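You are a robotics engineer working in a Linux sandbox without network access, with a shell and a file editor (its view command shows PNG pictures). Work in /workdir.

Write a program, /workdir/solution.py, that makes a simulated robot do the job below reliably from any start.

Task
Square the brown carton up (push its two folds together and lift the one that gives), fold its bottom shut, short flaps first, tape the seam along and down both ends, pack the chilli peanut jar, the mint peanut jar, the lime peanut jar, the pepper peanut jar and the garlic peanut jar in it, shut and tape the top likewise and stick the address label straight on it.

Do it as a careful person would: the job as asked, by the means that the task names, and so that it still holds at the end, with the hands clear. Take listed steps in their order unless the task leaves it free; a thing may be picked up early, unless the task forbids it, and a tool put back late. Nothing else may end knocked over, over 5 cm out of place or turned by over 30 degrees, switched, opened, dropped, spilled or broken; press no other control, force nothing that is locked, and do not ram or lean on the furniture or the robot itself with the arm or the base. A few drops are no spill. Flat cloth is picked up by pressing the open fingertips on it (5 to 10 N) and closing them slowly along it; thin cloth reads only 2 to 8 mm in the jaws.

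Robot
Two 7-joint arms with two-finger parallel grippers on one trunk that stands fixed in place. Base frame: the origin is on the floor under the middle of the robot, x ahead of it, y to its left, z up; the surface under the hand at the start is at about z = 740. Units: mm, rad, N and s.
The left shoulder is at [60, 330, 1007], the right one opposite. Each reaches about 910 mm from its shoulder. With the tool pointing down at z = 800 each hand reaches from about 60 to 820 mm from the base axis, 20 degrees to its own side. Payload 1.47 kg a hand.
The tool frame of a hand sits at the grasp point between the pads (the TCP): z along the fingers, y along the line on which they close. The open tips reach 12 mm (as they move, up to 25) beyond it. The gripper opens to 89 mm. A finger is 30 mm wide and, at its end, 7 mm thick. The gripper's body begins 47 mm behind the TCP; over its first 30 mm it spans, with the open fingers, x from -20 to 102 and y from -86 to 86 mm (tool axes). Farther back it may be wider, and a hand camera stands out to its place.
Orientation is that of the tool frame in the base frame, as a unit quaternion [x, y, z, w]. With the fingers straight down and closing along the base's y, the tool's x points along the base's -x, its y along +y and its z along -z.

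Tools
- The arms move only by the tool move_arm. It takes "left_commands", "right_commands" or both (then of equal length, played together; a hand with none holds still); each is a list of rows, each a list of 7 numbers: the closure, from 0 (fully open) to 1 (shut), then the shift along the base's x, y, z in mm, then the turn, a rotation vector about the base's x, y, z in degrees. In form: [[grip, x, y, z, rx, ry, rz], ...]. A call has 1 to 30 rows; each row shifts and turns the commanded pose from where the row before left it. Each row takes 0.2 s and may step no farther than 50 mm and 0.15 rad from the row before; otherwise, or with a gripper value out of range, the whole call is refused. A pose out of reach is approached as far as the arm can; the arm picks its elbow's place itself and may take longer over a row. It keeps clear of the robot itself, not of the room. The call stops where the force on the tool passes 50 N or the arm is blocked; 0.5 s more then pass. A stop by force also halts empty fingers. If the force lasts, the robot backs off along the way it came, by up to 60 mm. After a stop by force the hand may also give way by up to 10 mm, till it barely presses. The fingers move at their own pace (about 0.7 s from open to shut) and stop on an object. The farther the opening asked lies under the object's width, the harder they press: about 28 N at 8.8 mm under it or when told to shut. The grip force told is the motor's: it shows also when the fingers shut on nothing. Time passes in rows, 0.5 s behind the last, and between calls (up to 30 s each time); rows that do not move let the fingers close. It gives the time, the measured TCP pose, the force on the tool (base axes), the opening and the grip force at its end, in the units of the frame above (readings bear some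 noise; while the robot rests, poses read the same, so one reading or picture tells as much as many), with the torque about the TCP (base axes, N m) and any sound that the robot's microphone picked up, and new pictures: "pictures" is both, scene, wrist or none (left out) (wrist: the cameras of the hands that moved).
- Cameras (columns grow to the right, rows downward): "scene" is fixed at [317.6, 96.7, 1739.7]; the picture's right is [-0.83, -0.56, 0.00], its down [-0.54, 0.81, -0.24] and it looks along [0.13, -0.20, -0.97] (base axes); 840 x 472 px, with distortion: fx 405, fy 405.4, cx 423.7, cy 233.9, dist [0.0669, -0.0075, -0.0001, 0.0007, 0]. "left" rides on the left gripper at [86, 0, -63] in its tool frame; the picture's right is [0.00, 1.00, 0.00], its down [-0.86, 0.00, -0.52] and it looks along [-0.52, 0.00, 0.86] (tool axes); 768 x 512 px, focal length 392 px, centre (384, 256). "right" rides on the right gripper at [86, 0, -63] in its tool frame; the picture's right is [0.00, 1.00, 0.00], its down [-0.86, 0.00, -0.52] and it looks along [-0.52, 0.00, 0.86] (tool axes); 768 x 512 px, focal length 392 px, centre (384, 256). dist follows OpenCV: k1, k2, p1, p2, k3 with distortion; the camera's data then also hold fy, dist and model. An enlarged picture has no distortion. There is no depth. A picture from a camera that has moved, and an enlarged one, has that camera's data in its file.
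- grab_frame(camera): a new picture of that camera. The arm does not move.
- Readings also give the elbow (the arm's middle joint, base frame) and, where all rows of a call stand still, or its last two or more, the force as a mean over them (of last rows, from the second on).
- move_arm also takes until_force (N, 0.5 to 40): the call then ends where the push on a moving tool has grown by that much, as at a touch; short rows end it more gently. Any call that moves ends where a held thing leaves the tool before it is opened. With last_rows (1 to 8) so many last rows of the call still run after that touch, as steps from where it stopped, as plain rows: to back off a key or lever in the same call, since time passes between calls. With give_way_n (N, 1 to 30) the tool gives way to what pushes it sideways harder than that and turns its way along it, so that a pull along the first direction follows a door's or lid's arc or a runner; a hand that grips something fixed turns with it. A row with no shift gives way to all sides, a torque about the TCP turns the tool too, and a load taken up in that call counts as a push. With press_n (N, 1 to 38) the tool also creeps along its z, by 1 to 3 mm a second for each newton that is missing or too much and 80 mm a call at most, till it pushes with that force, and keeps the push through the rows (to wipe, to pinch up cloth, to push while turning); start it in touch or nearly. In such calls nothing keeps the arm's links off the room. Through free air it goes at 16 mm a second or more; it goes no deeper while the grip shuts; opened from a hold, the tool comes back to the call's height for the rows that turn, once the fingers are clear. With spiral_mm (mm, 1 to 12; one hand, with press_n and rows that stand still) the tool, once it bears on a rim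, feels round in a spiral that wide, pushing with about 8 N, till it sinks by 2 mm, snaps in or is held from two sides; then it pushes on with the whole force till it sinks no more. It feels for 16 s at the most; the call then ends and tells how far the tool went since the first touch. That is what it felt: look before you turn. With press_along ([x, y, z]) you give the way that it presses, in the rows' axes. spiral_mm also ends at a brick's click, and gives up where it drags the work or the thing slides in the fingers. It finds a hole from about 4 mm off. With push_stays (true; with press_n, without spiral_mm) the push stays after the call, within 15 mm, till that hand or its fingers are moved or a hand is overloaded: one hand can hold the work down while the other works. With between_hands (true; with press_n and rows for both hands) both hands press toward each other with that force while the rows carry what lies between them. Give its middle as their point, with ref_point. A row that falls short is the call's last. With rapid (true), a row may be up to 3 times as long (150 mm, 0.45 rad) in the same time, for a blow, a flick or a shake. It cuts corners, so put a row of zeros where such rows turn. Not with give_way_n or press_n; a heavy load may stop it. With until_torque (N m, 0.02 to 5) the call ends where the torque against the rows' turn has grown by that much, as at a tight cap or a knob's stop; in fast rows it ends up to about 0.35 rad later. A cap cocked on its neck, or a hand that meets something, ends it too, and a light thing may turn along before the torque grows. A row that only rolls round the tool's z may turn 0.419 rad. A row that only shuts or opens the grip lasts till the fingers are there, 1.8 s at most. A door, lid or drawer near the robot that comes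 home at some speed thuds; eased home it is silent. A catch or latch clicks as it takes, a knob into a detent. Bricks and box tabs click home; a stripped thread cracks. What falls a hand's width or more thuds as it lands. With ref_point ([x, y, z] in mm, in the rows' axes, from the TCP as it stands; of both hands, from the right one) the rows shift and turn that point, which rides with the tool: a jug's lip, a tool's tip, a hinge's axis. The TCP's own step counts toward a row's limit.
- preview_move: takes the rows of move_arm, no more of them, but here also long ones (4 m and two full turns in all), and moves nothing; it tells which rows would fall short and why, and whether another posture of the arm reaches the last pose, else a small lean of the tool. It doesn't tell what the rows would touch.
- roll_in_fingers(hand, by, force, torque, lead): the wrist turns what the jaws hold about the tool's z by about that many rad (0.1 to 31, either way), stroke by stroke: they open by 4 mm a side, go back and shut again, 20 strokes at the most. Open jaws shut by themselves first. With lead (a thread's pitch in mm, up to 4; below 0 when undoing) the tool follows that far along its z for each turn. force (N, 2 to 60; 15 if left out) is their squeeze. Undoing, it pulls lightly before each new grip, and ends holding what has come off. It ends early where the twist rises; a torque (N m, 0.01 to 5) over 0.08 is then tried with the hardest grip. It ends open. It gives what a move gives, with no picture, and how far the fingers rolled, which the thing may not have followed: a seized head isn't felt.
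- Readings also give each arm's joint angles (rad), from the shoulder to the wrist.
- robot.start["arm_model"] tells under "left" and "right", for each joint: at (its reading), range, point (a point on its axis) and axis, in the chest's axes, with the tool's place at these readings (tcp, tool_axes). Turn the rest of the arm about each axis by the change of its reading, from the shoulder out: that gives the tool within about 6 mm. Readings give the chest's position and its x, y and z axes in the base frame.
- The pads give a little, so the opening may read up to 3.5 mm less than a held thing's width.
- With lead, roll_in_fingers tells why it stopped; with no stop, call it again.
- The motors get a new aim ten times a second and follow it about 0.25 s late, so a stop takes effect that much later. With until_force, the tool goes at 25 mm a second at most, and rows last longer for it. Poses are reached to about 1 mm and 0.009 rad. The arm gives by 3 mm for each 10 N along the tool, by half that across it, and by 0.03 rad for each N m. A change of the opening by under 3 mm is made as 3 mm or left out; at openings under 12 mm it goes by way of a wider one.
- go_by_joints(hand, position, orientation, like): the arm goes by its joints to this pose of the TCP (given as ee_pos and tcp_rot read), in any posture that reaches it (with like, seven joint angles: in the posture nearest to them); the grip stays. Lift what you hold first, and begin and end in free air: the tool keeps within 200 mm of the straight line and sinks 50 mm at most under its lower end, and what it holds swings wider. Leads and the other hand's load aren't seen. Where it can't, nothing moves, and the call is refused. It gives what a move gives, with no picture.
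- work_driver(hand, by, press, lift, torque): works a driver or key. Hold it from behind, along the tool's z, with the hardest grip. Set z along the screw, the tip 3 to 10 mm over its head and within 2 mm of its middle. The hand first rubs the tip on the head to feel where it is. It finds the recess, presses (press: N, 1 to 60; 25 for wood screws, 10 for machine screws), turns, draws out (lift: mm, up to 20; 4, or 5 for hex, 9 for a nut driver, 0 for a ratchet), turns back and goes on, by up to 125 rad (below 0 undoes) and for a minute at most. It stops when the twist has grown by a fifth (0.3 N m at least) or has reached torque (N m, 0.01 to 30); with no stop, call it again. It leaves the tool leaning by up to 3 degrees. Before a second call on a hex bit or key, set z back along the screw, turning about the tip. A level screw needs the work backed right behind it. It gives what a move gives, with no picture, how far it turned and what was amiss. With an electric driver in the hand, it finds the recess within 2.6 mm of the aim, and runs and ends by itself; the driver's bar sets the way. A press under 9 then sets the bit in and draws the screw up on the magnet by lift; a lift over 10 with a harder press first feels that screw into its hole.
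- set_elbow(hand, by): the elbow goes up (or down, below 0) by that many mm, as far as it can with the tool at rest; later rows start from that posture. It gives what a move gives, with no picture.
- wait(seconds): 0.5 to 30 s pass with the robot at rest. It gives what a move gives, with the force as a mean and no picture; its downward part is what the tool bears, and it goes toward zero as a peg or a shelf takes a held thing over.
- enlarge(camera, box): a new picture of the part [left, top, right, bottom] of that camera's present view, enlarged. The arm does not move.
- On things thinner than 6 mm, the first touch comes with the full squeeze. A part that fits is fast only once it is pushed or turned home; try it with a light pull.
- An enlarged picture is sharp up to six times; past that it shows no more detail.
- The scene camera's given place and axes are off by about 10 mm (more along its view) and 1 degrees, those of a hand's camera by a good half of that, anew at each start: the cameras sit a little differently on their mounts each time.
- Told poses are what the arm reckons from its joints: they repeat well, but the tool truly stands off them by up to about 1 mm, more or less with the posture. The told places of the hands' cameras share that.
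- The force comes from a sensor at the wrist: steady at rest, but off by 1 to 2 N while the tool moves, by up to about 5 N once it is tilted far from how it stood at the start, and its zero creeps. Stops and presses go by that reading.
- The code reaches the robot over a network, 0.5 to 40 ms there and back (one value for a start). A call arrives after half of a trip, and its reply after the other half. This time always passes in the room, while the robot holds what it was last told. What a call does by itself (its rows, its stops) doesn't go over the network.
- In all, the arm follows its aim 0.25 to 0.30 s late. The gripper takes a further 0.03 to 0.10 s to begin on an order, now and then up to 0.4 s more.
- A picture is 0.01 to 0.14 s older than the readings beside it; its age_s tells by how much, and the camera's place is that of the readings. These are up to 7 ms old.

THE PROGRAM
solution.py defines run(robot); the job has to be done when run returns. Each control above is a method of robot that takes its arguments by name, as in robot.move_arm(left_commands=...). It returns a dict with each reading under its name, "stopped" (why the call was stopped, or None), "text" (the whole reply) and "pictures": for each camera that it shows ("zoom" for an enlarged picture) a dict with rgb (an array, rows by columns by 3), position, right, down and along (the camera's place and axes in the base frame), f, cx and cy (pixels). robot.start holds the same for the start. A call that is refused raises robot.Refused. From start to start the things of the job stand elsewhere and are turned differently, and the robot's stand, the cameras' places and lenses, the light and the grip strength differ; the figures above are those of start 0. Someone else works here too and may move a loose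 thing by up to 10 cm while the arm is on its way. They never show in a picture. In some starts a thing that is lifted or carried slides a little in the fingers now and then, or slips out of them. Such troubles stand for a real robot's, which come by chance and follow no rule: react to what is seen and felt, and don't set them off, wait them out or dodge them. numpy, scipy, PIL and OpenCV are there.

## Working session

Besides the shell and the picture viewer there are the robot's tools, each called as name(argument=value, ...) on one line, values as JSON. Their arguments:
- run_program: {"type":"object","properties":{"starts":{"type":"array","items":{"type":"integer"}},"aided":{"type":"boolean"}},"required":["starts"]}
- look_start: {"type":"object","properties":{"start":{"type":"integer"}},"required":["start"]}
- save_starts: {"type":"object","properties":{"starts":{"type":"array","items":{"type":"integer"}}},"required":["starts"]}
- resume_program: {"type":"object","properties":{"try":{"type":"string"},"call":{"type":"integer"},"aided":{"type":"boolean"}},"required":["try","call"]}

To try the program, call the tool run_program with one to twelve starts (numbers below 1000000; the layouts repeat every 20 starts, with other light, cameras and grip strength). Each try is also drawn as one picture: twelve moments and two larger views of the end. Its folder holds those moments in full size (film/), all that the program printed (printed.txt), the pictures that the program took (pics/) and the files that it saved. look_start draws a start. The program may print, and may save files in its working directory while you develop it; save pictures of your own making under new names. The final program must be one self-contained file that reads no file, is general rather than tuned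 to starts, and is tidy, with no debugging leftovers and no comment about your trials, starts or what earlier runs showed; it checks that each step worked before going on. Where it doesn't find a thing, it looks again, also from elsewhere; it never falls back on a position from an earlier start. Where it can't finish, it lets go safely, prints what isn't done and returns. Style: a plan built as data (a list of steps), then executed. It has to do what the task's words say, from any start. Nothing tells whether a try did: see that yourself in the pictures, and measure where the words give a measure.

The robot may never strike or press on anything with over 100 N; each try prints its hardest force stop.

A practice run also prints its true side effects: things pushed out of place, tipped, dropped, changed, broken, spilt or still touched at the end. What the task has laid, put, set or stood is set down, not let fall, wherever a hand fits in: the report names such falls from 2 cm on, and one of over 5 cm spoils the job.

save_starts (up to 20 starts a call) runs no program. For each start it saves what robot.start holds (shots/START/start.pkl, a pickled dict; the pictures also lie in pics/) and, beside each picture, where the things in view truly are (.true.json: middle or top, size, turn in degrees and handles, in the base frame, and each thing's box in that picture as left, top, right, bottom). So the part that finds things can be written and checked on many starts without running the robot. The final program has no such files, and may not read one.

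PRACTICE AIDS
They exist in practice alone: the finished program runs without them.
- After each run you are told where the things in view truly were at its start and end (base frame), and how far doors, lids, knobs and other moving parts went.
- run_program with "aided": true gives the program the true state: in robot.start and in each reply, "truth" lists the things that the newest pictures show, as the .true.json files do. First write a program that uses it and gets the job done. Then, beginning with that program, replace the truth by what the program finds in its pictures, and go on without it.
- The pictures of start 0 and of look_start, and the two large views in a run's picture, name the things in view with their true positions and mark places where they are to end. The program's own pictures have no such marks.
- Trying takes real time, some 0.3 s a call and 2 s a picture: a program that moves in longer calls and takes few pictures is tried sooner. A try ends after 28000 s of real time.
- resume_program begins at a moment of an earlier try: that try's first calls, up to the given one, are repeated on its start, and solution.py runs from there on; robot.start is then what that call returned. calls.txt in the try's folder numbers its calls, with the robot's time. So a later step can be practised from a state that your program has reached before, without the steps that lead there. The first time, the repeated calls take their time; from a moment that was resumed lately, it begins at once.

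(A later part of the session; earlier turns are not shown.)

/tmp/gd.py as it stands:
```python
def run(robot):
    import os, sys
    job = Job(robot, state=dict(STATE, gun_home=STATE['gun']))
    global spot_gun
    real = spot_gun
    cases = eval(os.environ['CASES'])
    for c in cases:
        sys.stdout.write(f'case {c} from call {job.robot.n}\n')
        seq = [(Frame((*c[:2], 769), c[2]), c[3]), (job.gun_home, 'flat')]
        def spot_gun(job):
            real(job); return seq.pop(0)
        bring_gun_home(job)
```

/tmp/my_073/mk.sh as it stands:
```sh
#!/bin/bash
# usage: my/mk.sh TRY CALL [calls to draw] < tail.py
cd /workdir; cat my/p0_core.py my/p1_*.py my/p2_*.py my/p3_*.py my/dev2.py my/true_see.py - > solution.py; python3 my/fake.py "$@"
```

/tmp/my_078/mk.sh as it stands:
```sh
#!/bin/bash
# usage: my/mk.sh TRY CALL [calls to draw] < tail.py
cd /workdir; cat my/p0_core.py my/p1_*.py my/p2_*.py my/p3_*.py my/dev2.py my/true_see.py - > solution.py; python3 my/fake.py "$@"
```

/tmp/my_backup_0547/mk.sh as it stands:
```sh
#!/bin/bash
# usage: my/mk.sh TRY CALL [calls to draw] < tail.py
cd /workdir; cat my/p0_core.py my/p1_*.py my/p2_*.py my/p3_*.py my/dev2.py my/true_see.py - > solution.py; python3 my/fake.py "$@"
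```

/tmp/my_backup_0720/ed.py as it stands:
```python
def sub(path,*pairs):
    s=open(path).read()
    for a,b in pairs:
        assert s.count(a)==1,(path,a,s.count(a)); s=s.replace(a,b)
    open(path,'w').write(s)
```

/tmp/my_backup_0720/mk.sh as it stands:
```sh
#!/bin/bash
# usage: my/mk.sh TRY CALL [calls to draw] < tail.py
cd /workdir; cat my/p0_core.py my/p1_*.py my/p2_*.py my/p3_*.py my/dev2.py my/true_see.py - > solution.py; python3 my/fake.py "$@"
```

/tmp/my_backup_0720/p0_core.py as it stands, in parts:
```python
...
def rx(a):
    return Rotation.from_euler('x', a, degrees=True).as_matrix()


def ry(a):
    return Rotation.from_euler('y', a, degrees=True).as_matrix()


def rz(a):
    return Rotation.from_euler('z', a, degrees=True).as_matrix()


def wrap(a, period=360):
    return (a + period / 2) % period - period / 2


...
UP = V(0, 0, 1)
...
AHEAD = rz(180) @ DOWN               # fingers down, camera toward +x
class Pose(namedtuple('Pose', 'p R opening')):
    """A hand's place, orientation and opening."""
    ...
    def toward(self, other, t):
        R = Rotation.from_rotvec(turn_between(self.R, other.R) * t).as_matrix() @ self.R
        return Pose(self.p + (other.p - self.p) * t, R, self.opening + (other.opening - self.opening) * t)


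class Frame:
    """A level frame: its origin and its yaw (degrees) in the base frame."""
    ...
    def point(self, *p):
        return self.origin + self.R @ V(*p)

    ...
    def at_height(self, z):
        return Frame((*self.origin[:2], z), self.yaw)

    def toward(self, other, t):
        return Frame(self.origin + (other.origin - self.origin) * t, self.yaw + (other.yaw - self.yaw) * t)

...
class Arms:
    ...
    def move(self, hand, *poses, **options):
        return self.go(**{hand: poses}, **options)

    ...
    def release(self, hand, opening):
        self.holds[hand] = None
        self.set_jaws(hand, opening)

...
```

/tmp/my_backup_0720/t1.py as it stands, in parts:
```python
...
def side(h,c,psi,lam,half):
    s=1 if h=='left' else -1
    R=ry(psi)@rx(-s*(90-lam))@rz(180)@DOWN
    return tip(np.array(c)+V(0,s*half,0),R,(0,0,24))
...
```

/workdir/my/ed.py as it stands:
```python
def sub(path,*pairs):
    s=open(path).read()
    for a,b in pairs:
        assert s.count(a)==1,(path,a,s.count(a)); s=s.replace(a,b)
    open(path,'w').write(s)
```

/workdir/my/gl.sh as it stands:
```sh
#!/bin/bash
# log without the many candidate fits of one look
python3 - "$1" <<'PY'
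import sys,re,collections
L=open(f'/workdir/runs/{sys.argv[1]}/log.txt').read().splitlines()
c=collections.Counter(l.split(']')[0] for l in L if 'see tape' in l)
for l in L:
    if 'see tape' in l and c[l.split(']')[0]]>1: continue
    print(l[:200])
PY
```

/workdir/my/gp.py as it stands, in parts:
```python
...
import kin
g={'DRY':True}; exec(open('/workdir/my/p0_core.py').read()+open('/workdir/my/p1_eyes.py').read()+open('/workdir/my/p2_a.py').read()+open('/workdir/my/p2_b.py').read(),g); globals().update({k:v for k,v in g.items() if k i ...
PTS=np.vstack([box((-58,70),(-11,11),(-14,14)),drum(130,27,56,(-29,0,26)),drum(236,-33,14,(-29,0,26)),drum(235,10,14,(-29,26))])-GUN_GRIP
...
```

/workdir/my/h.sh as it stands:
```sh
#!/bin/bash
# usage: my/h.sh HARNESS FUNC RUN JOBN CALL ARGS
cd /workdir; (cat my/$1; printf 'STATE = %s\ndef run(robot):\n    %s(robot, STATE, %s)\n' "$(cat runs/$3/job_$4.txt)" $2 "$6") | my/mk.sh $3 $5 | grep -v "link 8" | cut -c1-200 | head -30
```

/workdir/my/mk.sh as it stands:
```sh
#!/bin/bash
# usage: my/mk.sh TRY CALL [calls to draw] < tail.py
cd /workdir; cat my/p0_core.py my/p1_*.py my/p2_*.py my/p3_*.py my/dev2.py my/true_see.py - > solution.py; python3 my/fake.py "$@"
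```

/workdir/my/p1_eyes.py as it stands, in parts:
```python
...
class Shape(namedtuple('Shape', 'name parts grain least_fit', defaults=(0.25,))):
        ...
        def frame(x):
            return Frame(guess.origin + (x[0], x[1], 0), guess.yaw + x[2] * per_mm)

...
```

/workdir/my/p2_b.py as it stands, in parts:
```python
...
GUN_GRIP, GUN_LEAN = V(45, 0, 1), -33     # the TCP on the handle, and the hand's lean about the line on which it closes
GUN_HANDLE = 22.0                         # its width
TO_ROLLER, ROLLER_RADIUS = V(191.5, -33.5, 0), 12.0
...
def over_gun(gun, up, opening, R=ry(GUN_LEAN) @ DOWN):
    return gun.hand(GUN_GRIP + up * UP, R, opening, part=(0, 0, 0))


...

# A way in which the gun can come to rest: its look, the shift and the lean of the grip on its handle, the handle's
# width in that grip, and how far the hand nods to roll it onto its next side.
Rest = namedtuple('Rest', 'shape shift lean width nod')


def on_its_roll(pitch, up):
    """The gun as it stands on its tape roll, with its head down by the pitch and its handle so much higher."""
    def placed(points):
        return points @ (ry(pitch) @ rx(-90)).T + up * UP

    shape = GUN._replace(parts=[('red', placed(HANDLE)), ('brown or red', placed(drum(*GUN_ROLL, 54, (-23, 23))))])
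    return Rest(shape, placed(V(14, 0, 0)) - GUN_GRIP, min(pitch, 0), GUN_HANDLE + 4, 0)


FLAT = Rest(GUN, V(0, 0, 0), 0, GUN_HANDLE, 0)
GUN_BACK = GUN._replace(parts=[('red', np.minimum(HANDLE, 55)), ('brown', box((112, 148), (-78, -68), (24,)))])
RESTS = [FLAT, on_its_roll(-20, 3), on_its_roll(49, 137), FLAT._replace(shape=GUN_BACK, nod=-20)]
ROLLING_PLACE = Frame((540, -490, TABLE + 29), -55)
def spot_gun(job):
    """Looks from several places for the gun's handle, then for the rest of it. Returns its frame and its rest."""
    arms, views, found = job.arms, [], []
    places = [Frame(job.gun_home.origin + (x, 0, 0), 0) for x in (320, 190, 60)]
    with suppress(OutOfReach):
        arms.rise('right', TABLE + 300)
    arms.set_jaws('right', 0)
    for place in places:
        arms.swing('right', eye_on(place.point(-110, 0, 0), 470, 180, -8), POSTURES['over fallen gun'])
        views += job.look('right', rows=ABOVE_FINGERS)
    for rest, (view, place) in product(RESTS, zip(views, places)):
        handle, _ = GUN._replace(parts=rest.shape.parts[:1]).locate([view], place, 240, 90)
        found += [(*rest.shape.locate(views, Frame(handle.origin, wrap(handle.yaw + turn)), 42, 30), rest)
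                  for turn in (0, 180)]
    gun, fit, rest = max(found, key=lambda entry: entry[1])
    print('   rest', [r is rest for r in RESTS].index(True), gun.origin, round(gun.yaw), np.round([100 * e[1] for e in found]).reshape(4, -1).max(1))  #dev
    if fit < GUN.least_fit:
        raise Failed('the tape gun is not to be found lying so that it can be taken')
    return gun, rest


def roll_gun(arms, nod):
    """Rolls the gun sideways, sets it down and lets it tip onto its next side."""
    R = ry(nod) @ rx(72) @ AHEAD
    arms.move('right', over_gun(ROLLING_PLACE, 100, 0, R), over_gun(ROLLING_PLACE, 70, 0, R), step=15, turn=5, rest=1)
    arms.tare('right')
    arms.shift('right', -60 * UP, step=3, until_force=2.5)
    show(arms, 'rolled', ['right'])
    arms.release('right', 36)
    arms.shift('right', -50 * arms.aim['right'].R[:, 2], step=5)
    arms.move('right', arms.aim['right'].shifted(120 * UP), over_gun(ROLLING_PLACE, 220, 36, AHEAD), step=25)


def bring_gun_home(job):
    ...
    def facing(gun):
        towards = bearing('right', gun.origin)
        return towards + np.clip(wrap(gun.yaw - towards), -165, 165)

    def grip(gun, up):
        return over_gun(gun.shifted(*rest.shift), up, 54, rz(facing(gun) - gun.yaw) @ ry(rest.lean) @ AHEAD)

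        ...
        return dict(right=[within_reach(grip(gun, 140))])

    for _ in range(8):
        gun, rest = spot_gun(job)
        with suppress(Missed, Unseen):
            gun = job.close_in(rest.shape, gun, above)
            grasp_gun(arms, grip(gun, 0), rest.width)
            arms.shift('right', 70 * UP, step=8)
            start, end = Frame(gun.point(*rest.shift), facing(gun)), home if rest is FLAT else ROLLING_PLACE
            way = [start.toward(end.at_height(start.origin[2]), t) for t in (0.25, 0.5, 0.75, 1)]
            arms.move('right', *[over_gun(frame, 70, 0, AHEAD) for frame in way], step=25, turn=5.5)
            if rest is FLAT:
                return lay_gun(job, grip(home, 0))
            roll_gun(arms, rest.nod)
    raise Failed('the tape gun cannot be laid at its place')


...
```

```bash
cd /workdir && python3 - <<'EOF'
exec(open('/workdir/my/ed.py').read())
sub('my/p2_b.py',("GUN_HANDLE + 4, 0)","HANDLE_HEIGHT, 0)"),("GUN_HANDLE = 22.0                         # its width","HANDLE_WIDTH, HANDLE_HEIGHT = 22.0, 34.0"))
EOF
sed -i 's/GUN_HANDLE/HANDLE_WIDTH/g' my/p2_b.py my/gunh.py; my/h.sh gunh.py guntests 093_start205 94 94 "[[-1], [38], [41], [44], [48], [-2]]" | grep -v stretched
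```

```text
call 20 swing right: line 10
dry ok 210 calls 351 s {'left': array([ 0.3,  0.2,  0.6,  1.9, -0.2,  0.8, -1.3]), 'right': array([-0.4, -0.2, -0.2,  2.1, -0. ,  1.2, -0.6])}
```

resume_program(try="098_start205", call=155, aided=true)

```text
start 205: the program ran to its end; ended at 675 s after 122 calls; force stops 0; side effects: carton back bottom is still touched; carton front bottom is still touched; picture: runs/105_start205/film.png
truly, at the start (base frame, mm): brown carton middle [506.0, -149.0, 742.0], turned -85.0 degrees; chilli peanut jar middle [363.0, 168.0, 788.0], turned -98.0 degrees; brown carton inside top [462.0, -153.0, 838.0], turned -85.0 degrees; mint peanut jar middle [411.0, 77.0, 788.0], turned -89.0 degrees; lime peanut jar middle [455.0, 171.0, 788.0], turned -80.0 degrees; pepper peanut jar middle [503.0, 80.0, 788.0], turned -98.0 degrees; garlic peanut jar middle [547.0, 173.0, 788.0], turned -89.0 degrees; address label middle [696.0, 90.0, 815.0], turned -98.0 degrees; jar board middle [456.0, 125.0, 745.0], turned -89.0 degrees; brown carton left bottom flap middle [410.0, -137.0, 749.0], turned to 0.0 degrees (shut 90.0, open 0.0); brown carton left wall middle [505.0, -129.0, 749.0], turned to 2.0 degrees (shut 90.0, open 0.0); brown carton front bottom flap middle [408.0, -158.0, 742.0], turned to 0.0 degrees (shut 90.0, open 0.0); brown carton left top flap middle [599.0, -121.0, 749.0], turned to 0.0 degrees (shut 90.0, open 0.0); brown carton front top flap middle [605.0, -141.0, 742.0], turned to 0.0 degrees (shut 90.0, open 0.0); brown carton back bottom flap middle [424.0, -347.0, 752.0], turned to 0.0 degrees (shut 90.0, open 0.0); brown carton back wall middle [522.0, -339.0, 752.0], turned to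 178.0 degrees (shut 90.0, open 0.0)
truly, at the end (base frame, mm): brown carton middle [579.0, -76.0, 886.0], turned 135.0 degrees; chilli peanut jar middle [363.0, 168.0, 788.0], turned -98.0 degrees; brown carton inside top [511.0, -145.0, 931.0], turned 135.0 degrees; mint peanut jar middle [411.0, 77.0, 788.0], turned -89.0 degrees; lime peanut jar middle [455.0, 171.0, 788.0], turned -80.0 degrees; pepper peanut jar middle [503.0, 80.0, 788.0], turned -98.0 degrees; garlic peanut jar middle [547.0, 173.0, 788.0], turned -89.0 degrees; address label middle [696.0, 90.0, 815.0], turned -98.0 degrees; brown carton right bottom flap middle [459.0, -96.0, 933.0], turned to 89.7 degrees (shut 90.0, open 0.0); brown carton back bottom flap middle [472.0, -175.0, 940.0], turned to 87.0 degrees (shut 90.0, open 0.0); brown carton front bottom flap middle [545.0, -111.0, 940.0], turned to 87.0 degrees (shut 90.0, open 0.0); brown carton right wall middle [425.0, -61.0, 886.0], turned to 88.0 degrees (shut 90.0, open 0.0); brown carton back wall middle [438.0, -210.0, 886.0], turned to 92.0 degrees (shut 90.0, open 0.0); brown carton left bottom flap middle [559.0, -190.0, 933.0], turned to 89.7 degrees (shut 90.0, open 0.0); brown carton right top flap middle [426.0, -62.0, 792.0], turned to 1.0 degrees (shut 90.0, open 0.0); brown carton back top flap middle [439.0, -209.0, 788.0], turned to 1.5 degrees (shut 90.0, open 0.0)
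truly, parts that move: brown carton left bottom flap turns from 90 (shut) to 0 (open) degrees: 0 at the start, 0 to 89.7 on the way, 89.7 at the end; brown carton left wall turns from 90 (shut) to 0 (open) degrees: 2 at the start, 2 to 88 on the way, 88 at the end; brown carton front bottom flap turns from 90 (shut) to 0 (open) degrees: 0 at the start, 0 to 87.5 on the way, 87 at the end; brown carton left top flap turns from 90 (shut) to 0 (open) degrees: 0 at the start, 0 to 0 on the way, 0 at the end; brown carton front top flap turns from 90 (shut) to 0 (open) degrees: 0 at the start, 0 to 0 on the way, 0 at the end; brown carton back bottom flap turns from 90 (shut) to 0 (open) degrees: 0 at the start, 0 to 87.5 on the way, 87 at the end; brown carton back wall turns from 90 (shut) to 0 (open) degrees: 178 at the start, 92 to 178 on the way, 92 at the end; brown carton right bottom flap turns from 90 (shut) to 0 (open) degrees: 89.7 at the start, 89.7 to 89.7 on the way, 89.7 at the end
```

```bash
cd /workdir && my/gl.sh 105_start205; ls runs/105_start205/pics | grep png | tr '\n' ' '
```

```text
TEST [-1] 0
[4] see tape gun [ 367.9 -551.6  769. ] 5.0 fit 0.89 moved 4 err [-2.1 -0.4  0. ] 0.0 1.0s
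  TRUE 15 True {'centre': [620.0, -548.0, 827.0], 'yaw': 133.0, 'tilt': 90, 'foot_top_z': [671.0, 983.0], 'handles': [[653.0, -584.0, 908.0]]}
   rest 2 [ 650.9 -584.9  769. ] 132 [-22.  82.  98.  13.]
[27] see tape gun [ 650.2 -585.1  769. ] 132.2 fit 0.98 moved 1 err [   1.1    2.8 -139. ] -0.8 0.9s
   [36 move_arm] stopped in row 11 (right hand): touch
[37] rolled r p[ 566.2 -527.6  812.2] F[-0.2  0.4  1.7] w34.1
   rest 0 [ 346.6 -532.9  769. ] -32 [ 91.  73.  -1. -61.]
[52] see tape gun [ 347.3 -535.7  769. ] -31.5 fit 0.96 moved 3 err [ 1.1 -1.3  0. ] 0.5 1.4s
[58] gun down r p[ 416.3 -546.7  771. ] F[ 0.5 -0.8 -2. ] w22.1
[61] see tape gun [ 372.4 -551.2  769. ] 5.0 fit 0.96 moved 1 err [ 1.2 -1.3  0. ] 0.0 0.9s
  TRUE 63 False {'centre': [463.0, -525.0, 769.0], 'yaw': 5.0, 'tilt': 0, 'foot_top_z': [740.0, 798.0], 'handles': [[371.0, -550.0, 769.0]]}
TEST [38] 63
[67] see tape gun [ 369.1 -550.9  769. ] 5.0 fit 0.89 moved 3 err [-2.  -0.8  0. ] 0.0 1.1s
DROP 38 of 52 [ 660.1 -407.3 1123. ]
   [72 move_arm] stopped in row 8 (right hand): the held thing left the tool
  TRUE 75 False {'centre': [560.0, -541.0, 769.0], 'yaw': 37.0, 'tilt': 0, 'foot_top_z': [740.0, 798.0], 'handles': [[495.0, -610.0, 769.0]]}
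   rest 0 [ 494.7 -610.7  769. ] 37 [85. 82.  9. 30.]
[86] see tape gun [ 496.5 -610.2  769. ] 36.7 fit 0.96 moved 2 err [ 1.1 -1.1  0. ] -0.3 1.5s
[92] gun down r p[ 416.3 -547.8  771.1] F[-0.9 -0.8  0.2] w22.1
[95] see tape gun [ 371.8 -552.6  769. ] 5.3 fit 0.96 moved 2 err [ 0.7 -0.6  0. ] 0.3 1.0s
  TRUE 97 False {'centre': [462.0, -526.0, 769.0], 'yaw': 5.0, 'tilt': 0, 'foot_top_z': [740.0, 798.0], 'handles': [[371.0, -552.0, 769.0]]}
TEST [41] 97
[101] see tape gun [ 368.1 -552.5  769. ] 5.3 fit 0.89 moved 4 err [-2.9 -0.2  0. ] 0.3 1.1s
DROP 41 of 52 [ 690.2 -363.7 1134.8]
   [107 move_arm] heard: thud
  TRUE 108 False {'centre': [547.0, -482.0, 983.0], 'yaw': 132.0, 'tilt': 37, 'foot_top_z': [871.0, 1095.0], 'handles': [[614.0, -532.0, 1028.0]]}
   rest 1 [ 728.4 -523.3  769. ] 108 [ 10.  98. -24.  77.]
   refused it found no way there; nothing moved [-0.38, 0.95, -0.03, 0.4, 0.32, 1.99, -2.19]
   refused it found no way there; nothing moved [-0.39, 0.96, 0.03, 0.4, 0.27, 1.99, -2.17]
   refused it found no way there; nothing moved [-0.4, 0.96, 0.08, 0.4, 0.23, 1.98, -2.17]
FAILED it found no way there; nothing moved
  TRUE 119 False {'centre': [547.0, -482.0, 983.0], 'yaw': 132.0, 'tilt': 37, 'foot_top_z': [871.0, 1095.0], 'handles': [[614.0, -532.0, 1028.0]]}
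191_scene.png 195_right.png 207_scene.png 211_right.png 213_right.png 215_right.png 220_right.png 238_right.png 240_right.png 242_right.png 247_right.png 256_right.png 258_scene.png 262_right.png 270_scene.png 273_right.png 275_right.png 277_right.png 282_right.png 291_right.png 293_scene.png 297_right.png 304_scene.png 307_right.png 309_right.png 311_right.png 318_right.png 319_scene.png 
```

```bash
cd /workdir && python3 - <<'EOF'
exec(open('/workdir/my/ed.py').read())
sub('my/p2_b.py',("the shift and the lean of the grip","the shift and the turn of the grip"),("'shape shift lean width nod'","'shape shift turn width nod'"),
("def on_its_roll(pitch, up):","def on_its_roll(pitch, up, turn):"),("min(pitch, 0), HANDLE_HEIGHT","turn, HANDLE_HEIGHT"),
("on_its_roll(-20, 3), on_its_roll(49, 137)","on_its_roll(-20, 3, 180), on_its_roll(49, 137, 0)"),
("rz(facing(gun) - gun.yaw) @ ry(rest.lean) @ AHEAD)","rz(facing(gun) - gun.yaw) @ AHEAD)"),
("wrap(gun.yaw - towards)","wrap(gun.yaw + rest.turn - towards)"),
("gun, fit, rest = max(found, key=lambda entry: entry[1])","gun, fit, rest = max(found, key=lambda entry: entry[1] + 0.2 * (entry[2] is FLAT))"),
("""def roll_gun(arms, nod):
    \"\"\"Rolls the gun sideways, sets it down and lets it tip onto its next side.\"\"\"
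    R = ry(nod) @ rx(72) @ AHEAD
""","""def roll_gun(arms, rest):
    \"\"\"Rolls the gun sideways, sets it down and lets it tip onto its next side.\"\"\"
    upright = rz(rest.turn) @ AHEAD
    R = ry(rest.nod) @ rx(72) @ upright
"""),("over_gun(ROLLING_PLACE, 220, 36, AHEAD)","over_gun(ROLLING_PLACE, 220, 0, upright)"),
("arms.release('right', 36)","arms.release('right', rest.width + 14)"),
("roll_gun(arms, rest.nod)","roll_gun(arms, rest)"),
("""            start, end = Frame(gun.point(*rest.shift), facing(gun)), home if rest is FLAT else ROLLING_PLACE
            way = [start.toward(end.at_height(start.origin[2]), t) for t in (0.25, 0.5, 0.75, 1)]
            arms.move('right', *[over_gun(frame, 70, 0, AHEAD) for frame in way], step=25, turn=5.5)
""","""            start, end = [Frame(grip(frame, 70).p, facing(frame)) for frame in (gun, home if rest is FLAT else ROLLING_PLACE)]
            way = [start.toward(end, t) for t in (0.25, 0.5, 0.75, 1)]
            arms.move('right', *[Pose(frame.origin, frame.R @ AHEAD, 0) for frame in way], step=25, turn=5.5)
"""),
("""            start, end = [Frame(grip(frame, 70).p, facing(frame)) for frame in (gun, home if rest is FLAT else ROLLING_PLACE)]
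""","""            there = home if rest is FLAT else ROLLING_PLACE
            start, end = [Frame(grip(frame, 70).p, facing(frame)) for frame in (gun, there)]
"""))
sub('/tmp/gd.py',("seq = [(Frame((*c[:2], 769), c[2]), c[3]), (job.gun_home, 'flat')]","seq = [(Frame((*c[:2], 769), c[2]), RESTS[c[3]]), (job.gun_home, FLAT)]"))
EOF
(printf 'STATE = %s\n' "$(cat runs/093_start205/job_94.txt)"; cat /tmp/gd.py) | CASES="[(752,-476,162,0),(728,-523,108,1),(650,-585,132,2),(650,-520,140,3),(450,-620,30,1),(500,-620,-10,1)]" my/mk.sh 093_start205 94 | grep -v "link 8" | cut -c1-200; grep -n "thud\|^26[0-4] " runs/105_start205/calls.txt
```

```text
case (752, -476, 162, 0) from call 0
case (728, -523, 108, 1) from call 21
call 40: right limit 0.01 j7 row 17
call 42: right limit 0.0 j7 row 0; right table -2.0 link 4 row 19
call 43: right limit 0.0 j7 row 0
call 44: right limit 0.0 j7 row 0
call 45: right limit 0.04 j7 row 0
call 48 swing right: sink -1
case (650, -585, 132, 2) from call 67
case (650, -520, 140, 3) from call 113
case (450, -620, 30, 1) from call 159
call 178: right limit 0.01 j7 row 17
call 180: right limit 0.0 j7 row 0; right table -2.0 link 4 row 19
call 181: right limit 0.0 j7 row 0
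call 182: right limit 0.0 j7 row 0
call 183: right limit 0.04 j7 row 0
call 186 swing right: sink -1
case (500, -620, -10, 1) from call 205
call 224: right limit 0.0 j7 row 11
call 226: right limit 0.0 j7 row 0; right table -2.0 link 4 row 19
call 227: right limit 0.0 j7 row 0
call 228: right limit 0.0 j7 row 0
call 229: right limit 0.04 j7 row 0
call 232 swing right: sink -1
dry ok 251 calls 405 s {'left': array([ 0.3,  0.2,  0.6,  1.9, -0.2,  0.8, -1.3]), 'right': array([-0.4, -0.2, -0.1,  2.1, -0. ,  1.2, -0.6])}
260:260 623.8 s move_arm
261:261 630.3 s move_arm
262:262 635.1 s move_arm
263:263 635.1 s grab_frame
264:264 636.5 s move_arm
```

```bash
cd /workdir && for P in "(540, -490, TABLE + 29), -80" "(560, -470, TABLE + 29), -95" "(600, -470, TABLE + 29), -105" "(620, -450, TABLE + 29), -90"; do echo "== $P"; (printf 'ROLLING_PLACE = Frame(%s)\nSTATE = %s\n' "$P" "$(cat runs/093_start205/job_94.txt)"; cat /tmp/gd.py) | CASES="[(728,-523,108,1),(650,-585,132,2),(650,-520,140,3)]" my/mk.sh 093_start205 94 | grep -v "link 8" | cut -c1-120; done
```

```text
== (540, -490, TABLE + 29), -80
case (728, -523, 108, 1) from call 0
call 18: right limit 0.01 j7 row 12
call 20: right limit 0.0 j7 row 1; right table 10.0 link 4 row 16
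call 21: right limit 0.0 j7 row 0
call 22: right limit 0.0 j7 row 0
call 23: right limit 0.04 j7 row 0
case (650, -585, 132, 2) from call 45
case (650, -520, 140, 3) from call 91
dry ok 137 calls 218 s {'left': array([ 0.3,  0.2,  0.6,  1.9, -0.2,  0.8, -1.3]), 'right': array([-0.4, -0.2, -0.1,  2.
== (560, -470, TABLE + 29), -95
case (728, -523, 108, 1) from call 0
call 20: right table -21.0 link 4 row 19
call 21: right table -21.0 link 4 row 0
call 22: right table -17.0 link 4 row 0
case (650, -585, 132, 2) from call 45
call 69: right jump -0.95 row 8
case (650, -520, 140, 3) from call 91
call 110: right jump -0.68 row 7
call 115: right jump -1.65 row 8
dry ok 137 calls 220 s {'left': array([ 0.3,  0.2,  0.6,  1.9, -0.2,  0.8, -1.3]), 'right': array([-0.4, -0.2, -0.1,  2.
== (600, -470, TABLE + 29), -105
case (728, -523, 108, 1) from call 0
call 22: right jump -1.84 row 8
call 25 swing right: sink 12
case (650, -585, 132, 2) from call 44
call 63: right jump -2.81 row 9; right UNREACHABLE -219.85 row 17 [ 588. -513.  840.] q[ 2.5 -0.3 -2.6  2.1  1.8 -0.1 -0
call 65: right UNREACHABLE -250.21 row 19 [ 588. -513.  780.] q[ 2.5 -0.5 -2.6  1.9  1.8 -0.1 -0.4]
call 66: right UNREACHABLE -250.21 row 0 [ 588. -513.  780.] q[ 2.5 -0.5 -2.6  1.9  1.8 -0.1 -0.4]
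call 67: right UNREACHABLE -259.17 row 9 [ 542. -501.  795.] q[ 2.5 -0.3 -2.6  2.2  1.8 -0.1 -0.3]
call 68: right UNREACHABLE -245.72 row 0 [ 542. -501.  819.] q[ 2.5 -0.2 -2.6  2.2  1.8 -0.1 -0.3]; right jump -3.01 row
case (650, -520, 140, 3) from call 90
call 109: right jump -0.73 row 7
call 111: right table -24.0 link 4 row 19
call 112: right table -24.0 link 4 row 0
call 113: right table -22.0 link 4 row 0
dry ok 136 calls 219 s {'left': array([ 0.3,  0.2,  0.6,  1.9, -0.2,  0.8, -1.3]), 'right': array([-0.4, -0.2, -0.1,  2.
== (620, -450, TABLE + 29), -90
case (728, -523, 108, 1) from call 0
call 20: right table -21.0 link 4 row 19
call 21: right table -21.0 link 4 row 0
call 22: right table -19.0 link 4 row 0
call 26 swing right: sink 14
case (650, -585, 132, 2) from call 45
case (650, -520, 140, 3) from call 91
call 115: right jump -0.98 row 8
dry ok 137 calls 220 s {'left': array([ 0.3,  0.2,  0.6,  1.9, -0.2,  0.8, -1.3]), 'right': array([-0.4, -0.2, -0.1,  2.
```

```bash
cd /workdir && python3 - <<'EOF'
exec(open('/workdir/my/ed.py').read())
sub('my/p2_b.py',("and how far the hand nods to roll it onto its next side.","and the roll that takes it toward its next side."),("turn width nod'","turn width roll'"),
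("def on_its_roll(pitch, up, turn):","def on_its_roll(pitch, up, turn, roll):"),("HANDLE_HEIGHT, 0)","HANDLE_HEIGHT, rx(roll))"),
("HANDLE_WIDTH, 0)","HANDLE_WIDTH, None)"),
("RESTS = [FLAT, on_its_roll(-20, 3, 180), on_its_roll(49, 137, 0), FLAT._replace(shape=GUN_BACK, nod=-20)]",
 "RESTS = [FLAT, on_its_roll(-20, 3, 180, 45), on_its_roll(49, 137, 0, 72),\n         FLAT._replace(shape=GUN_BACK, roll=ry(-20) @ rx(72))]"),
("R = ry(rest.nod) @ rx(72) @ upright","R = rest.roll @ upright"),("-60 * UP, step=3, until_force=2.5","-64 * UP, step=3, until_force=2.5"))
EOF
for P in "(540, -490, TABLE + 29), -55" "(560, -470, TABLE + 29), -65" "(560, -460, TABLE + 29), -75" ; do echo "== $P"; (printf 'ROLLING_PLACE = Frame(%s)\nSTATE = %s\n' "$P" "$(cat runs/093_start205/job_94.txt)"; cat /tmp/gd.py) | CASES="[(728,-523,108,1),(650,-585,132,2),(650,-520,140,3)]" my/mk.sh 093_start205 94 | grep -v "link 8" | cut -c1-120; done; grep -h -o '"name": "[^"]*"' shots/*/pics/000_*.true.json | sort | uniq -c | sort -rn | awk '{$1=$1};1' | grep -v carton
```

```text
== (540, -490, TABLE + 29), -55
case (728, -523, 108, 1) from call 0
call 18: right limit 0.01 j7 row 12
call 20: right limit 0.0 j7 row 1
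call 21: right limit 0.0 j7 row 0
call 22: right limit 0.0 j7 row 0
call 23: right limit 0.02 j7 row 0
case (650, -585, 132, 2) from call 45
case (650, -520, 140, 3) from call 91
dry ok 137 calls 217 s {'left': array([ 0.3,  0.2,  0.6,  1.9, -0.2,  0.8, -1.3]), 'right': array([-0.4, -0.2, -0.1,  2.
== (560, -470, TABLE + 29), -65
case (728, -523, 108, 1) from call 0
call 18: right limit 0.01 j7 row 12
call 20: right limit 0.0 j7 row 0
call 21: right limit 0.0 j7 row 0
call 22: right limit 0.0 j7 row 0
call 23: right limit 0.04 j7 row 0
case (650, -585, 132, 2) from call 45
case (650, -520, 140, 3) from call 91
dry ok 137 calls 218 s {'left': array([ 0.3,  0.2,  0.6,  1.9, -0.2,  0.8, -1.3]), 'right': array([-0.4, -0.2, -0.1,  2.
== (560, -460, TABLE + 29), -75
case (728, -523, 108, 1) from call 0
call 18: right limit 0.01 j7 row 8
call 20: right limit 0.0 j7 row 2
call 21: right limit 0.0 j7 row 0
call 22: right limit 0.0 j7 row 0
call 23: right limit 0.06 j7 row 0
case (650, -585, 132, 2) from call 45
case (650, -520, 140, 3) from call 91
dry ok 137 calls 219 s {'left': array([ 0.3,  0.2,  0.6,  1.9, -0.2,  0.8, -1.3]), 'right': array([-0.4, -0.2, -0.1,  2.
300 "name": "pepper peanut jar"
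300 "name": "mint peanut jar"
300 "name": "lime peanut jar"
300 "name": "garlic peanut jar"
300 "name": "chilli peanut jar"
300 "name": "address label"
231 "name": "jar board"
60 "name": "label feeder"
```

```bash
cd /workdir && for P in "(450, -500, TABLE + 29), -5" "(430, -490, TABLE + 29), 5"  ; do echo "== $P"; (printf 'ROLLING_PLACE = Frame(%s)\nSTATE = %s\n' "$P" "$(cat runs/093_start205/job_94.txt)"; cat /tmp/gd.py) | CASES="[(728,-523,108,1),(650,-585,132,2),(650,-520,140,3)]" my/mk.sh 093_start205 94 | grep -v "link 8" | cut -c1-120; done
```

```text
== (450, -500, TABLE + 29), -5
case (728, -523, 108, 1) from call 0
case (650, -585, 132, 2) from call 44
case (650, -520, 140, 3) from call 89
dry ok 134 calls 210 s {'left': array([ 0.3,  0.2,  0.6,  1.9, -0.2,  0.8, -1.3]), 'right': array([-0.4, -0.2, -0.1,  2.
== (430, -490, TABLE + 29), 5
case (728, -523, 108, 1) from call 0
case (650, -585, 132, 2) from call 44
case (650, -520, 140, 3) from call 89
dry ok 134 calls 209 s {'left': array([ 0.3,  0.2,  0.6,  1.9, -0.2,  0.8, -1.3]), 'right': array([-0.4, -0.2, -0.1,  2.
```

```bash
cd /workdir && sed -i 's/^ROLLING_PLACE = .*/ROLLING_PLACE = Frame((450, -510, TABLE + 29), -5)/' my/p2_b.py; my/h.sh gunh.py guntests 093_start205 94 94 "[[], [-1], [44], [48], [38], [41]]" | grep -v stretched
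```

```text
call 38 swing right: line 11
dry ok 181 calls 293 s {'left': array([ 0.3,  0.2,  0.6,  1.9, -0.2,  0.8, -1.3]), 'right': array([-0.4, -0.2, -0.2,  2.1, -0. ,  1.2, -0.6])}
```

resume_program(try="105_start205", call=262, aided=true)

```text
start 205: the program ran to its end; ended at 990 s after 127 calls; force stops 0; side effects: carton back bottom is still touched; carton front bottom is still touched; picture: runs/106_start205/film.png
truly, at the start (base frame, mm): brown carton middle [506.0, -149.0, 742.0], turned -85.0 degrees; chilli peanut jar middle [363.0, 168.0, 788.0], turned -98.0 degrees; brown carton inside top [462.0, -153.0, 838.0], turned -85.0 degrees; mint peanut jar middle [411.0, 77.0, 788.0], turned -89.0 degrees; lime peanut jar middle [455.0, 171.0, 788.0], turned -80.0 degrees; pepper peanut jar middle [503.0, 80.0, 788.0], turned -98.0 degrees; garlic peanut jar middle [547.0, 173.0, 788.0], turned -89.0 degrees; address label middle [696.0, 90.0, 815.0], turned -98.0 degrees; jar board middle [456.0, 125.0, 745.0], turned -89.0 degrees; brown carton left bottom flap middle [410.0, -137.0, 749.0], turned to 0.0 degrees (shut 90.0, open 0.0); brown carton left wall middle [505.0, -129.0, 749.0], turned to 2.0 degrees (shut 90.0, open 0.0); brown carton front bottom flap middle [408.0, -158.0, 742.0], turned to 0.0 degrees (shut 90.0, open 0.0); brown carton left top flap middle [599.0, -121.0, 749.0], turned to 0.0 degrees (shut 90.0, open 0.0); brown carton front top flap middle [605.0, -141.0, 742.0], turned to 0.0 degrees (shut 90.0, open 0.0); brown carton back bottom flap middle [424.0, -347.0, 752.0], turned to 0.0 degrees (shut 90.0, open 0.0); brown carton back wall middle [522.0, -339.0, 752.0], turned to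 178.0 degrees (shut 90.0, open 0.0)
truly, at the end (base frame, mm): brown carton middle [569.0, -65.0, 886.0], turned 139.0 degrees; chilli peanut jar middle [363.0, 168.0, 788.0], turned -98.0 degrees; brown carton inside top [505.0, -137.0, 931.0], turned 139.0 degrees; mint peanut jar middle [411.0, 77.0, 788.0], turned -89.0 degrees; lime peanut jar middle [455.0, 171.0, 788.0], turned -80.0 degrees; pepper peanut jar middle [503.0, 80.0, 788.0], turned -98.0 degrees; garlic peanut jar middle [547.0, 173.0, 788.0], turned -89.0 degrees; address label middle [696.0, 90.0, 815.0], turned -98.0 degrees; brown carton right bottom flap middle [450.0, -91.0, 933.0], turned to 89.7 degrees (shut 90.0, open 0.0); brown carton back bottom flap middle [468.0, -169.0, 940.0], turned to 86.8 degrees (shut 90.0, open 0.0); brown carton front bottom flap middle [537.0, -101.0, 940.0], turned to 86.8 degrees (shut 90.0, open 0.0); brown carton right wall middle [415.0, -58.0, 886.0], turned to 88.1 degrees (shut 90.0, open 0.0); red tape gun middle [779.0, -360.0, 769.0], turned 104.0 degrees; brown carton left bottom flap middle [555.0, -179.0, 933.0], turned to 89.7 degrees (shut 90.0, open 0.0); brown carton back wall middle [436.0, -206.0, 886.0], turned to 91.9 degrees (shut 90.0, open 0.0); brown carton right top flap middle [416.0, -58.0, 792.0], turned to 0.9 degrees (shut 90.0, open 0.0)
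truly, parts that move: brown carton left bottom flap turns from 90 (shut) to 0 (open) degrees: 0 at the start, 0 to 89.7 on the way, 89.7 at the end; brown carton left wall turns from 90 (shut) to 0 (open) degrees: 2 at the start, 2 to 88.1 on the way, 88.1 at the end; brown carton front bottom flap turns from 90 (shut) to 0 (open) degrees: 0 at the start, 0 to 88.6 on the way, 86.8 at the end; brown carton left top flap turns from 90 (shut) to 0 (open) degrees: 0 at the start, 0 to 0 on the way, 0 at the end; brown carton front top flap turns from 90 (shut) to 0 (open) degrees: 0 at the start, 0 to 0 on the way, 0 at the end; brown carton back bottom flap turns from 90 (shut) to 0 (open) degrees: 0 at the start, 0 to 88.6 on the way, 86.8 at the end; brown carton back wall turns from 90 (shut) to 0 (open) degrees: 178 at the start, 91.9 to 178 on the way, 91.9 at the end; brown carton right bottom flap turns from 90 (shut) to 0 (open) degrees: 89.7 at the start, 89.7 to 89.7 on the way, 89.7 at the end
```

```bash
cd /workdir && my/gl.sh 106_start205 | cut -c1-150; ls runs/106_start205/pics | grep png | tr '\n' ' '
```

```text
TEST [] 0
  TRUE 1 False {}
   rest 0 [ 775.6 -510.7  769. ] 107 [81. 92. 12. 81.]
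[12] see tape gun [ 778.8 -510.5  769. ] 107.8 fit 0.41 moved 3 err [ 0.2 -0.9  0. ] -0.2 1.0s
   [17 move_arm] stopped in row 12 (right hand): the held thing left the tool
   rest 0 [ 599.9 -567.3  769. ] 67 [ 85.  80. -25. -90.]
[29] see tape gun [ 601.3 -565.4  769. ] 67.1 fit 0.96 moved 2 err [ 0.6 -0.   0. ] 0.1 1.0s
[35] gun down r p[ 415.8 -547.5  771.1] F[-0.4 -0.4  0.2] w22.1
[38] see tape gun [ 372.1 -551.7  769. ] 4.9 fit 0.96 moved 1 err [ 1.  -0.8  0. ] -0.1 1.0s
  TRUE 40 False {'centre': [463.0, -526.0, 769.0], 'yaw': 5.0, 'tilt': 0, 'foot_top_z': [740.0, 798.0], 'handles': [[371.0, -551.0, 769.0]]}
TEST [-1] 40
[44] see tape gun [ 368.5 -551.7  769. ] 4.9 fit 0.88 moved 4 err [-2.6 -0.5  0. ] -0.1 1.1s
  TRUE 55 True {'centre': [620.0, -550.0, 827.0], 'yaw': 129.0, 'tilt': 90, 'foot_top_z': [671.0, 983.0], 'handles': [[651.0, -588.0, 908.0]]}
   rest 2 [ 649.  -588.4  769. ] 129 [-21.  75.  98.  13.]
[67] see tape gun [ 648.3 -589.2  769. ] 128.7 fit 0.98 moved 1 err [   0.8    2.8 -139. ] -0.3 0.7s
   [75 move_arm] stopped in row 11 (right hand): touch
[76] rolled r p[ 493.3 -515.7  813. ] F[ 0.  -0.   1.2] w34.1
   rest 0 [ 478.3 -550.2  769. ] 38 [85. 78. 18. 26.]
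[91] see tape gun [ 479.9 -549.9  769. ] 37.7 fit 0.96 moved 2 err [ 0.8 -0.5  0. ] -0.3 0.7s
[97] gun down r p[ 419.3 -548.   785.8] F[-6.5  3.8 27.4] w22.1
[100] see tape gun [ 374.6 -551.5  769. ] 5.0 fit 0.96 moved 3 err [0.7 0.5 0. ] -0.0 0.9s
  TRUE 102 False {'centre': [465.0, -526.0, 769.0], 'yaw': 5.0, 'tilt': 0, 'foot_top_z': [740.0, 798.0], 'handles': [[374.0, -552.0, 769.0]]}
TEST [44] 102
[106] see tape gun [ 371.8 -551.9  769. ] 5.4 fit 0.88 moved 3 err [-2.2  0.3  0. ] 0.4 0.7s
DROP 44 of 52 [ 693.2 -318.3 1145.9]
   [112 move_arm] heard: thud
  TRUE 113 False {'centre': [547.0, -482.0, 983.0], 'yaw': 132.0, 'tilt': 38, 'foot_top_z': [871.0, 1096.0], 'handles': [[614.0, -533.0, 1028.0]]}
   rest 0 [ 814.6 -448.1  769. ] 103 [ 84.  87. -26.  39.]
[124] see tape gun [ 817.9 -446.6  769. ] 104.4 fit 0.82 moved 4 err [0.4 0.  0. ] 0.4 1.2s
   [125 move_arm] right hand out of reach, approached as far as the arm can: row 5 (row 5: the arm is stretched; short by 13.0 mm and 0.0 rad)
FAILED a pose is out of reach
  TRUE 127 True {'centre': [779.0, -360.0, 769.0], 'yaw': 104.0, 'tilt': 0, 'foot_top_z': [740.0, 798.0], 'handles': [[818.0, -447.0, 769.0]]}
308_scene.png 311_right.png 313_right.png 315_right.png 320_right.png 329_right.png 331_right.png 333_right.png 338_right.png 347_right.png 349_scene.png 353_right.png 364_scene.png 368_right.png 370_right.png 372_right.png 377_right.png 393_right.png 395_right.png 397_right.png 402_right.png 411_right.png 413_scene.png 417_right.png 424_scene.png 427_right.png 429_right.png 431_right.png 435_right.png 437_right.png 438_scene.png 
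```

```bash
cd /workdir && ls my && wc -l my/p*.py && cat my/final.py && cat my/mk.sh && cat my/res.sh && ls | head -30
```

```text
a.png
b.png
base.py
cam.py
col.py
cols.py
dev.py
dev2.py
drop.py
drop.sh
ed.py
fake.py
final.py
flaps.py
gfit.py
gl.sh
gp.py
gun.py
gunh.py
h.sh
kin.py
last.sh
lids.py
m.py
margins.py
mk.sh
mont.py
opt.py
p0_core.py
p1_eyes.py
p2_a.py
p2_b.py
p2_c.py
p2_d.py
p3_plan.py
pics.py
plan.py
res.sh
res2.sh
seat.py
seq.py
slots.py
st.py
sv.py
t1.py
t10.py
t11.py
t12.py
t13.py
t14.py
t15.py
t16.py
t17.py
t18.py
t19.py
t2.py
t20.py
t3.py
t4.py
t5.py
t6.py
t7.py
t8.py
t9.py
top.sh
topple.py
trk.py
true_see.py
v1.py
v2.py
vis.py
why.sh
  321 my/p0_core.py
  274 my/p1_eyes.py
  373 my/p2_a.py
  341 my/p2_b.py
  235 my/p2_c.py
  117 my/p2_d.py
   76 my/p3_plan.py
    9 my/pics.py
   26 my/plan.py
 1772 total
"""builds the final solution.py, without the development lines"""
import glob,re
parts=[open(f).read().strip('\n') for f in sorted(glob.glob('/workdir/my/p[0-3]_*.py'))]
s='\n\n\n'.join(parts)+'\n'
s=''.join(l for l in s.splitlines(True) if not l.rstrip().endswith('#dev') and not re.match(r'\s*(show|snap|joints|peek)\(',l))
s=s.replace(' and not DRY','').replace(' or DRY','')
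assert 'DRY' not in s
compile(s,'solution.py','exec'); open('/workdir/solution.py','w').write(s); print(len(s.splitlines()),'lines')
#!/bin/bash
# usage: my/mk.sh TRY CALL [calls to draw] < tail.py
cd /workdir; cat my/p0_core.py my/p1_*.py my/p2_*.py my/p3_*.py my/dev2.py my/true_see.py - > solution.py; python3 my/fake.py "$@"
#!/bin/bash
# usage: my/res.sh RUN JOBN FIRST LAST [CALL] : builds solution.py that resumes from the dumped state, at PLAN[FIRST..LAST]
cd /workdir; d=$(ls -d runs/$1* | head -1); n=${5:-$2}
printf 'STATE = %s\ndef run(robot):\n    resume(robot, STATE, %s, %s)\n' "$(cat $d/job_$2.txt)" $3 $4 | my/mk.sh $(basename $d) $n
my
pics
runs
shots
solution.py
start0
```

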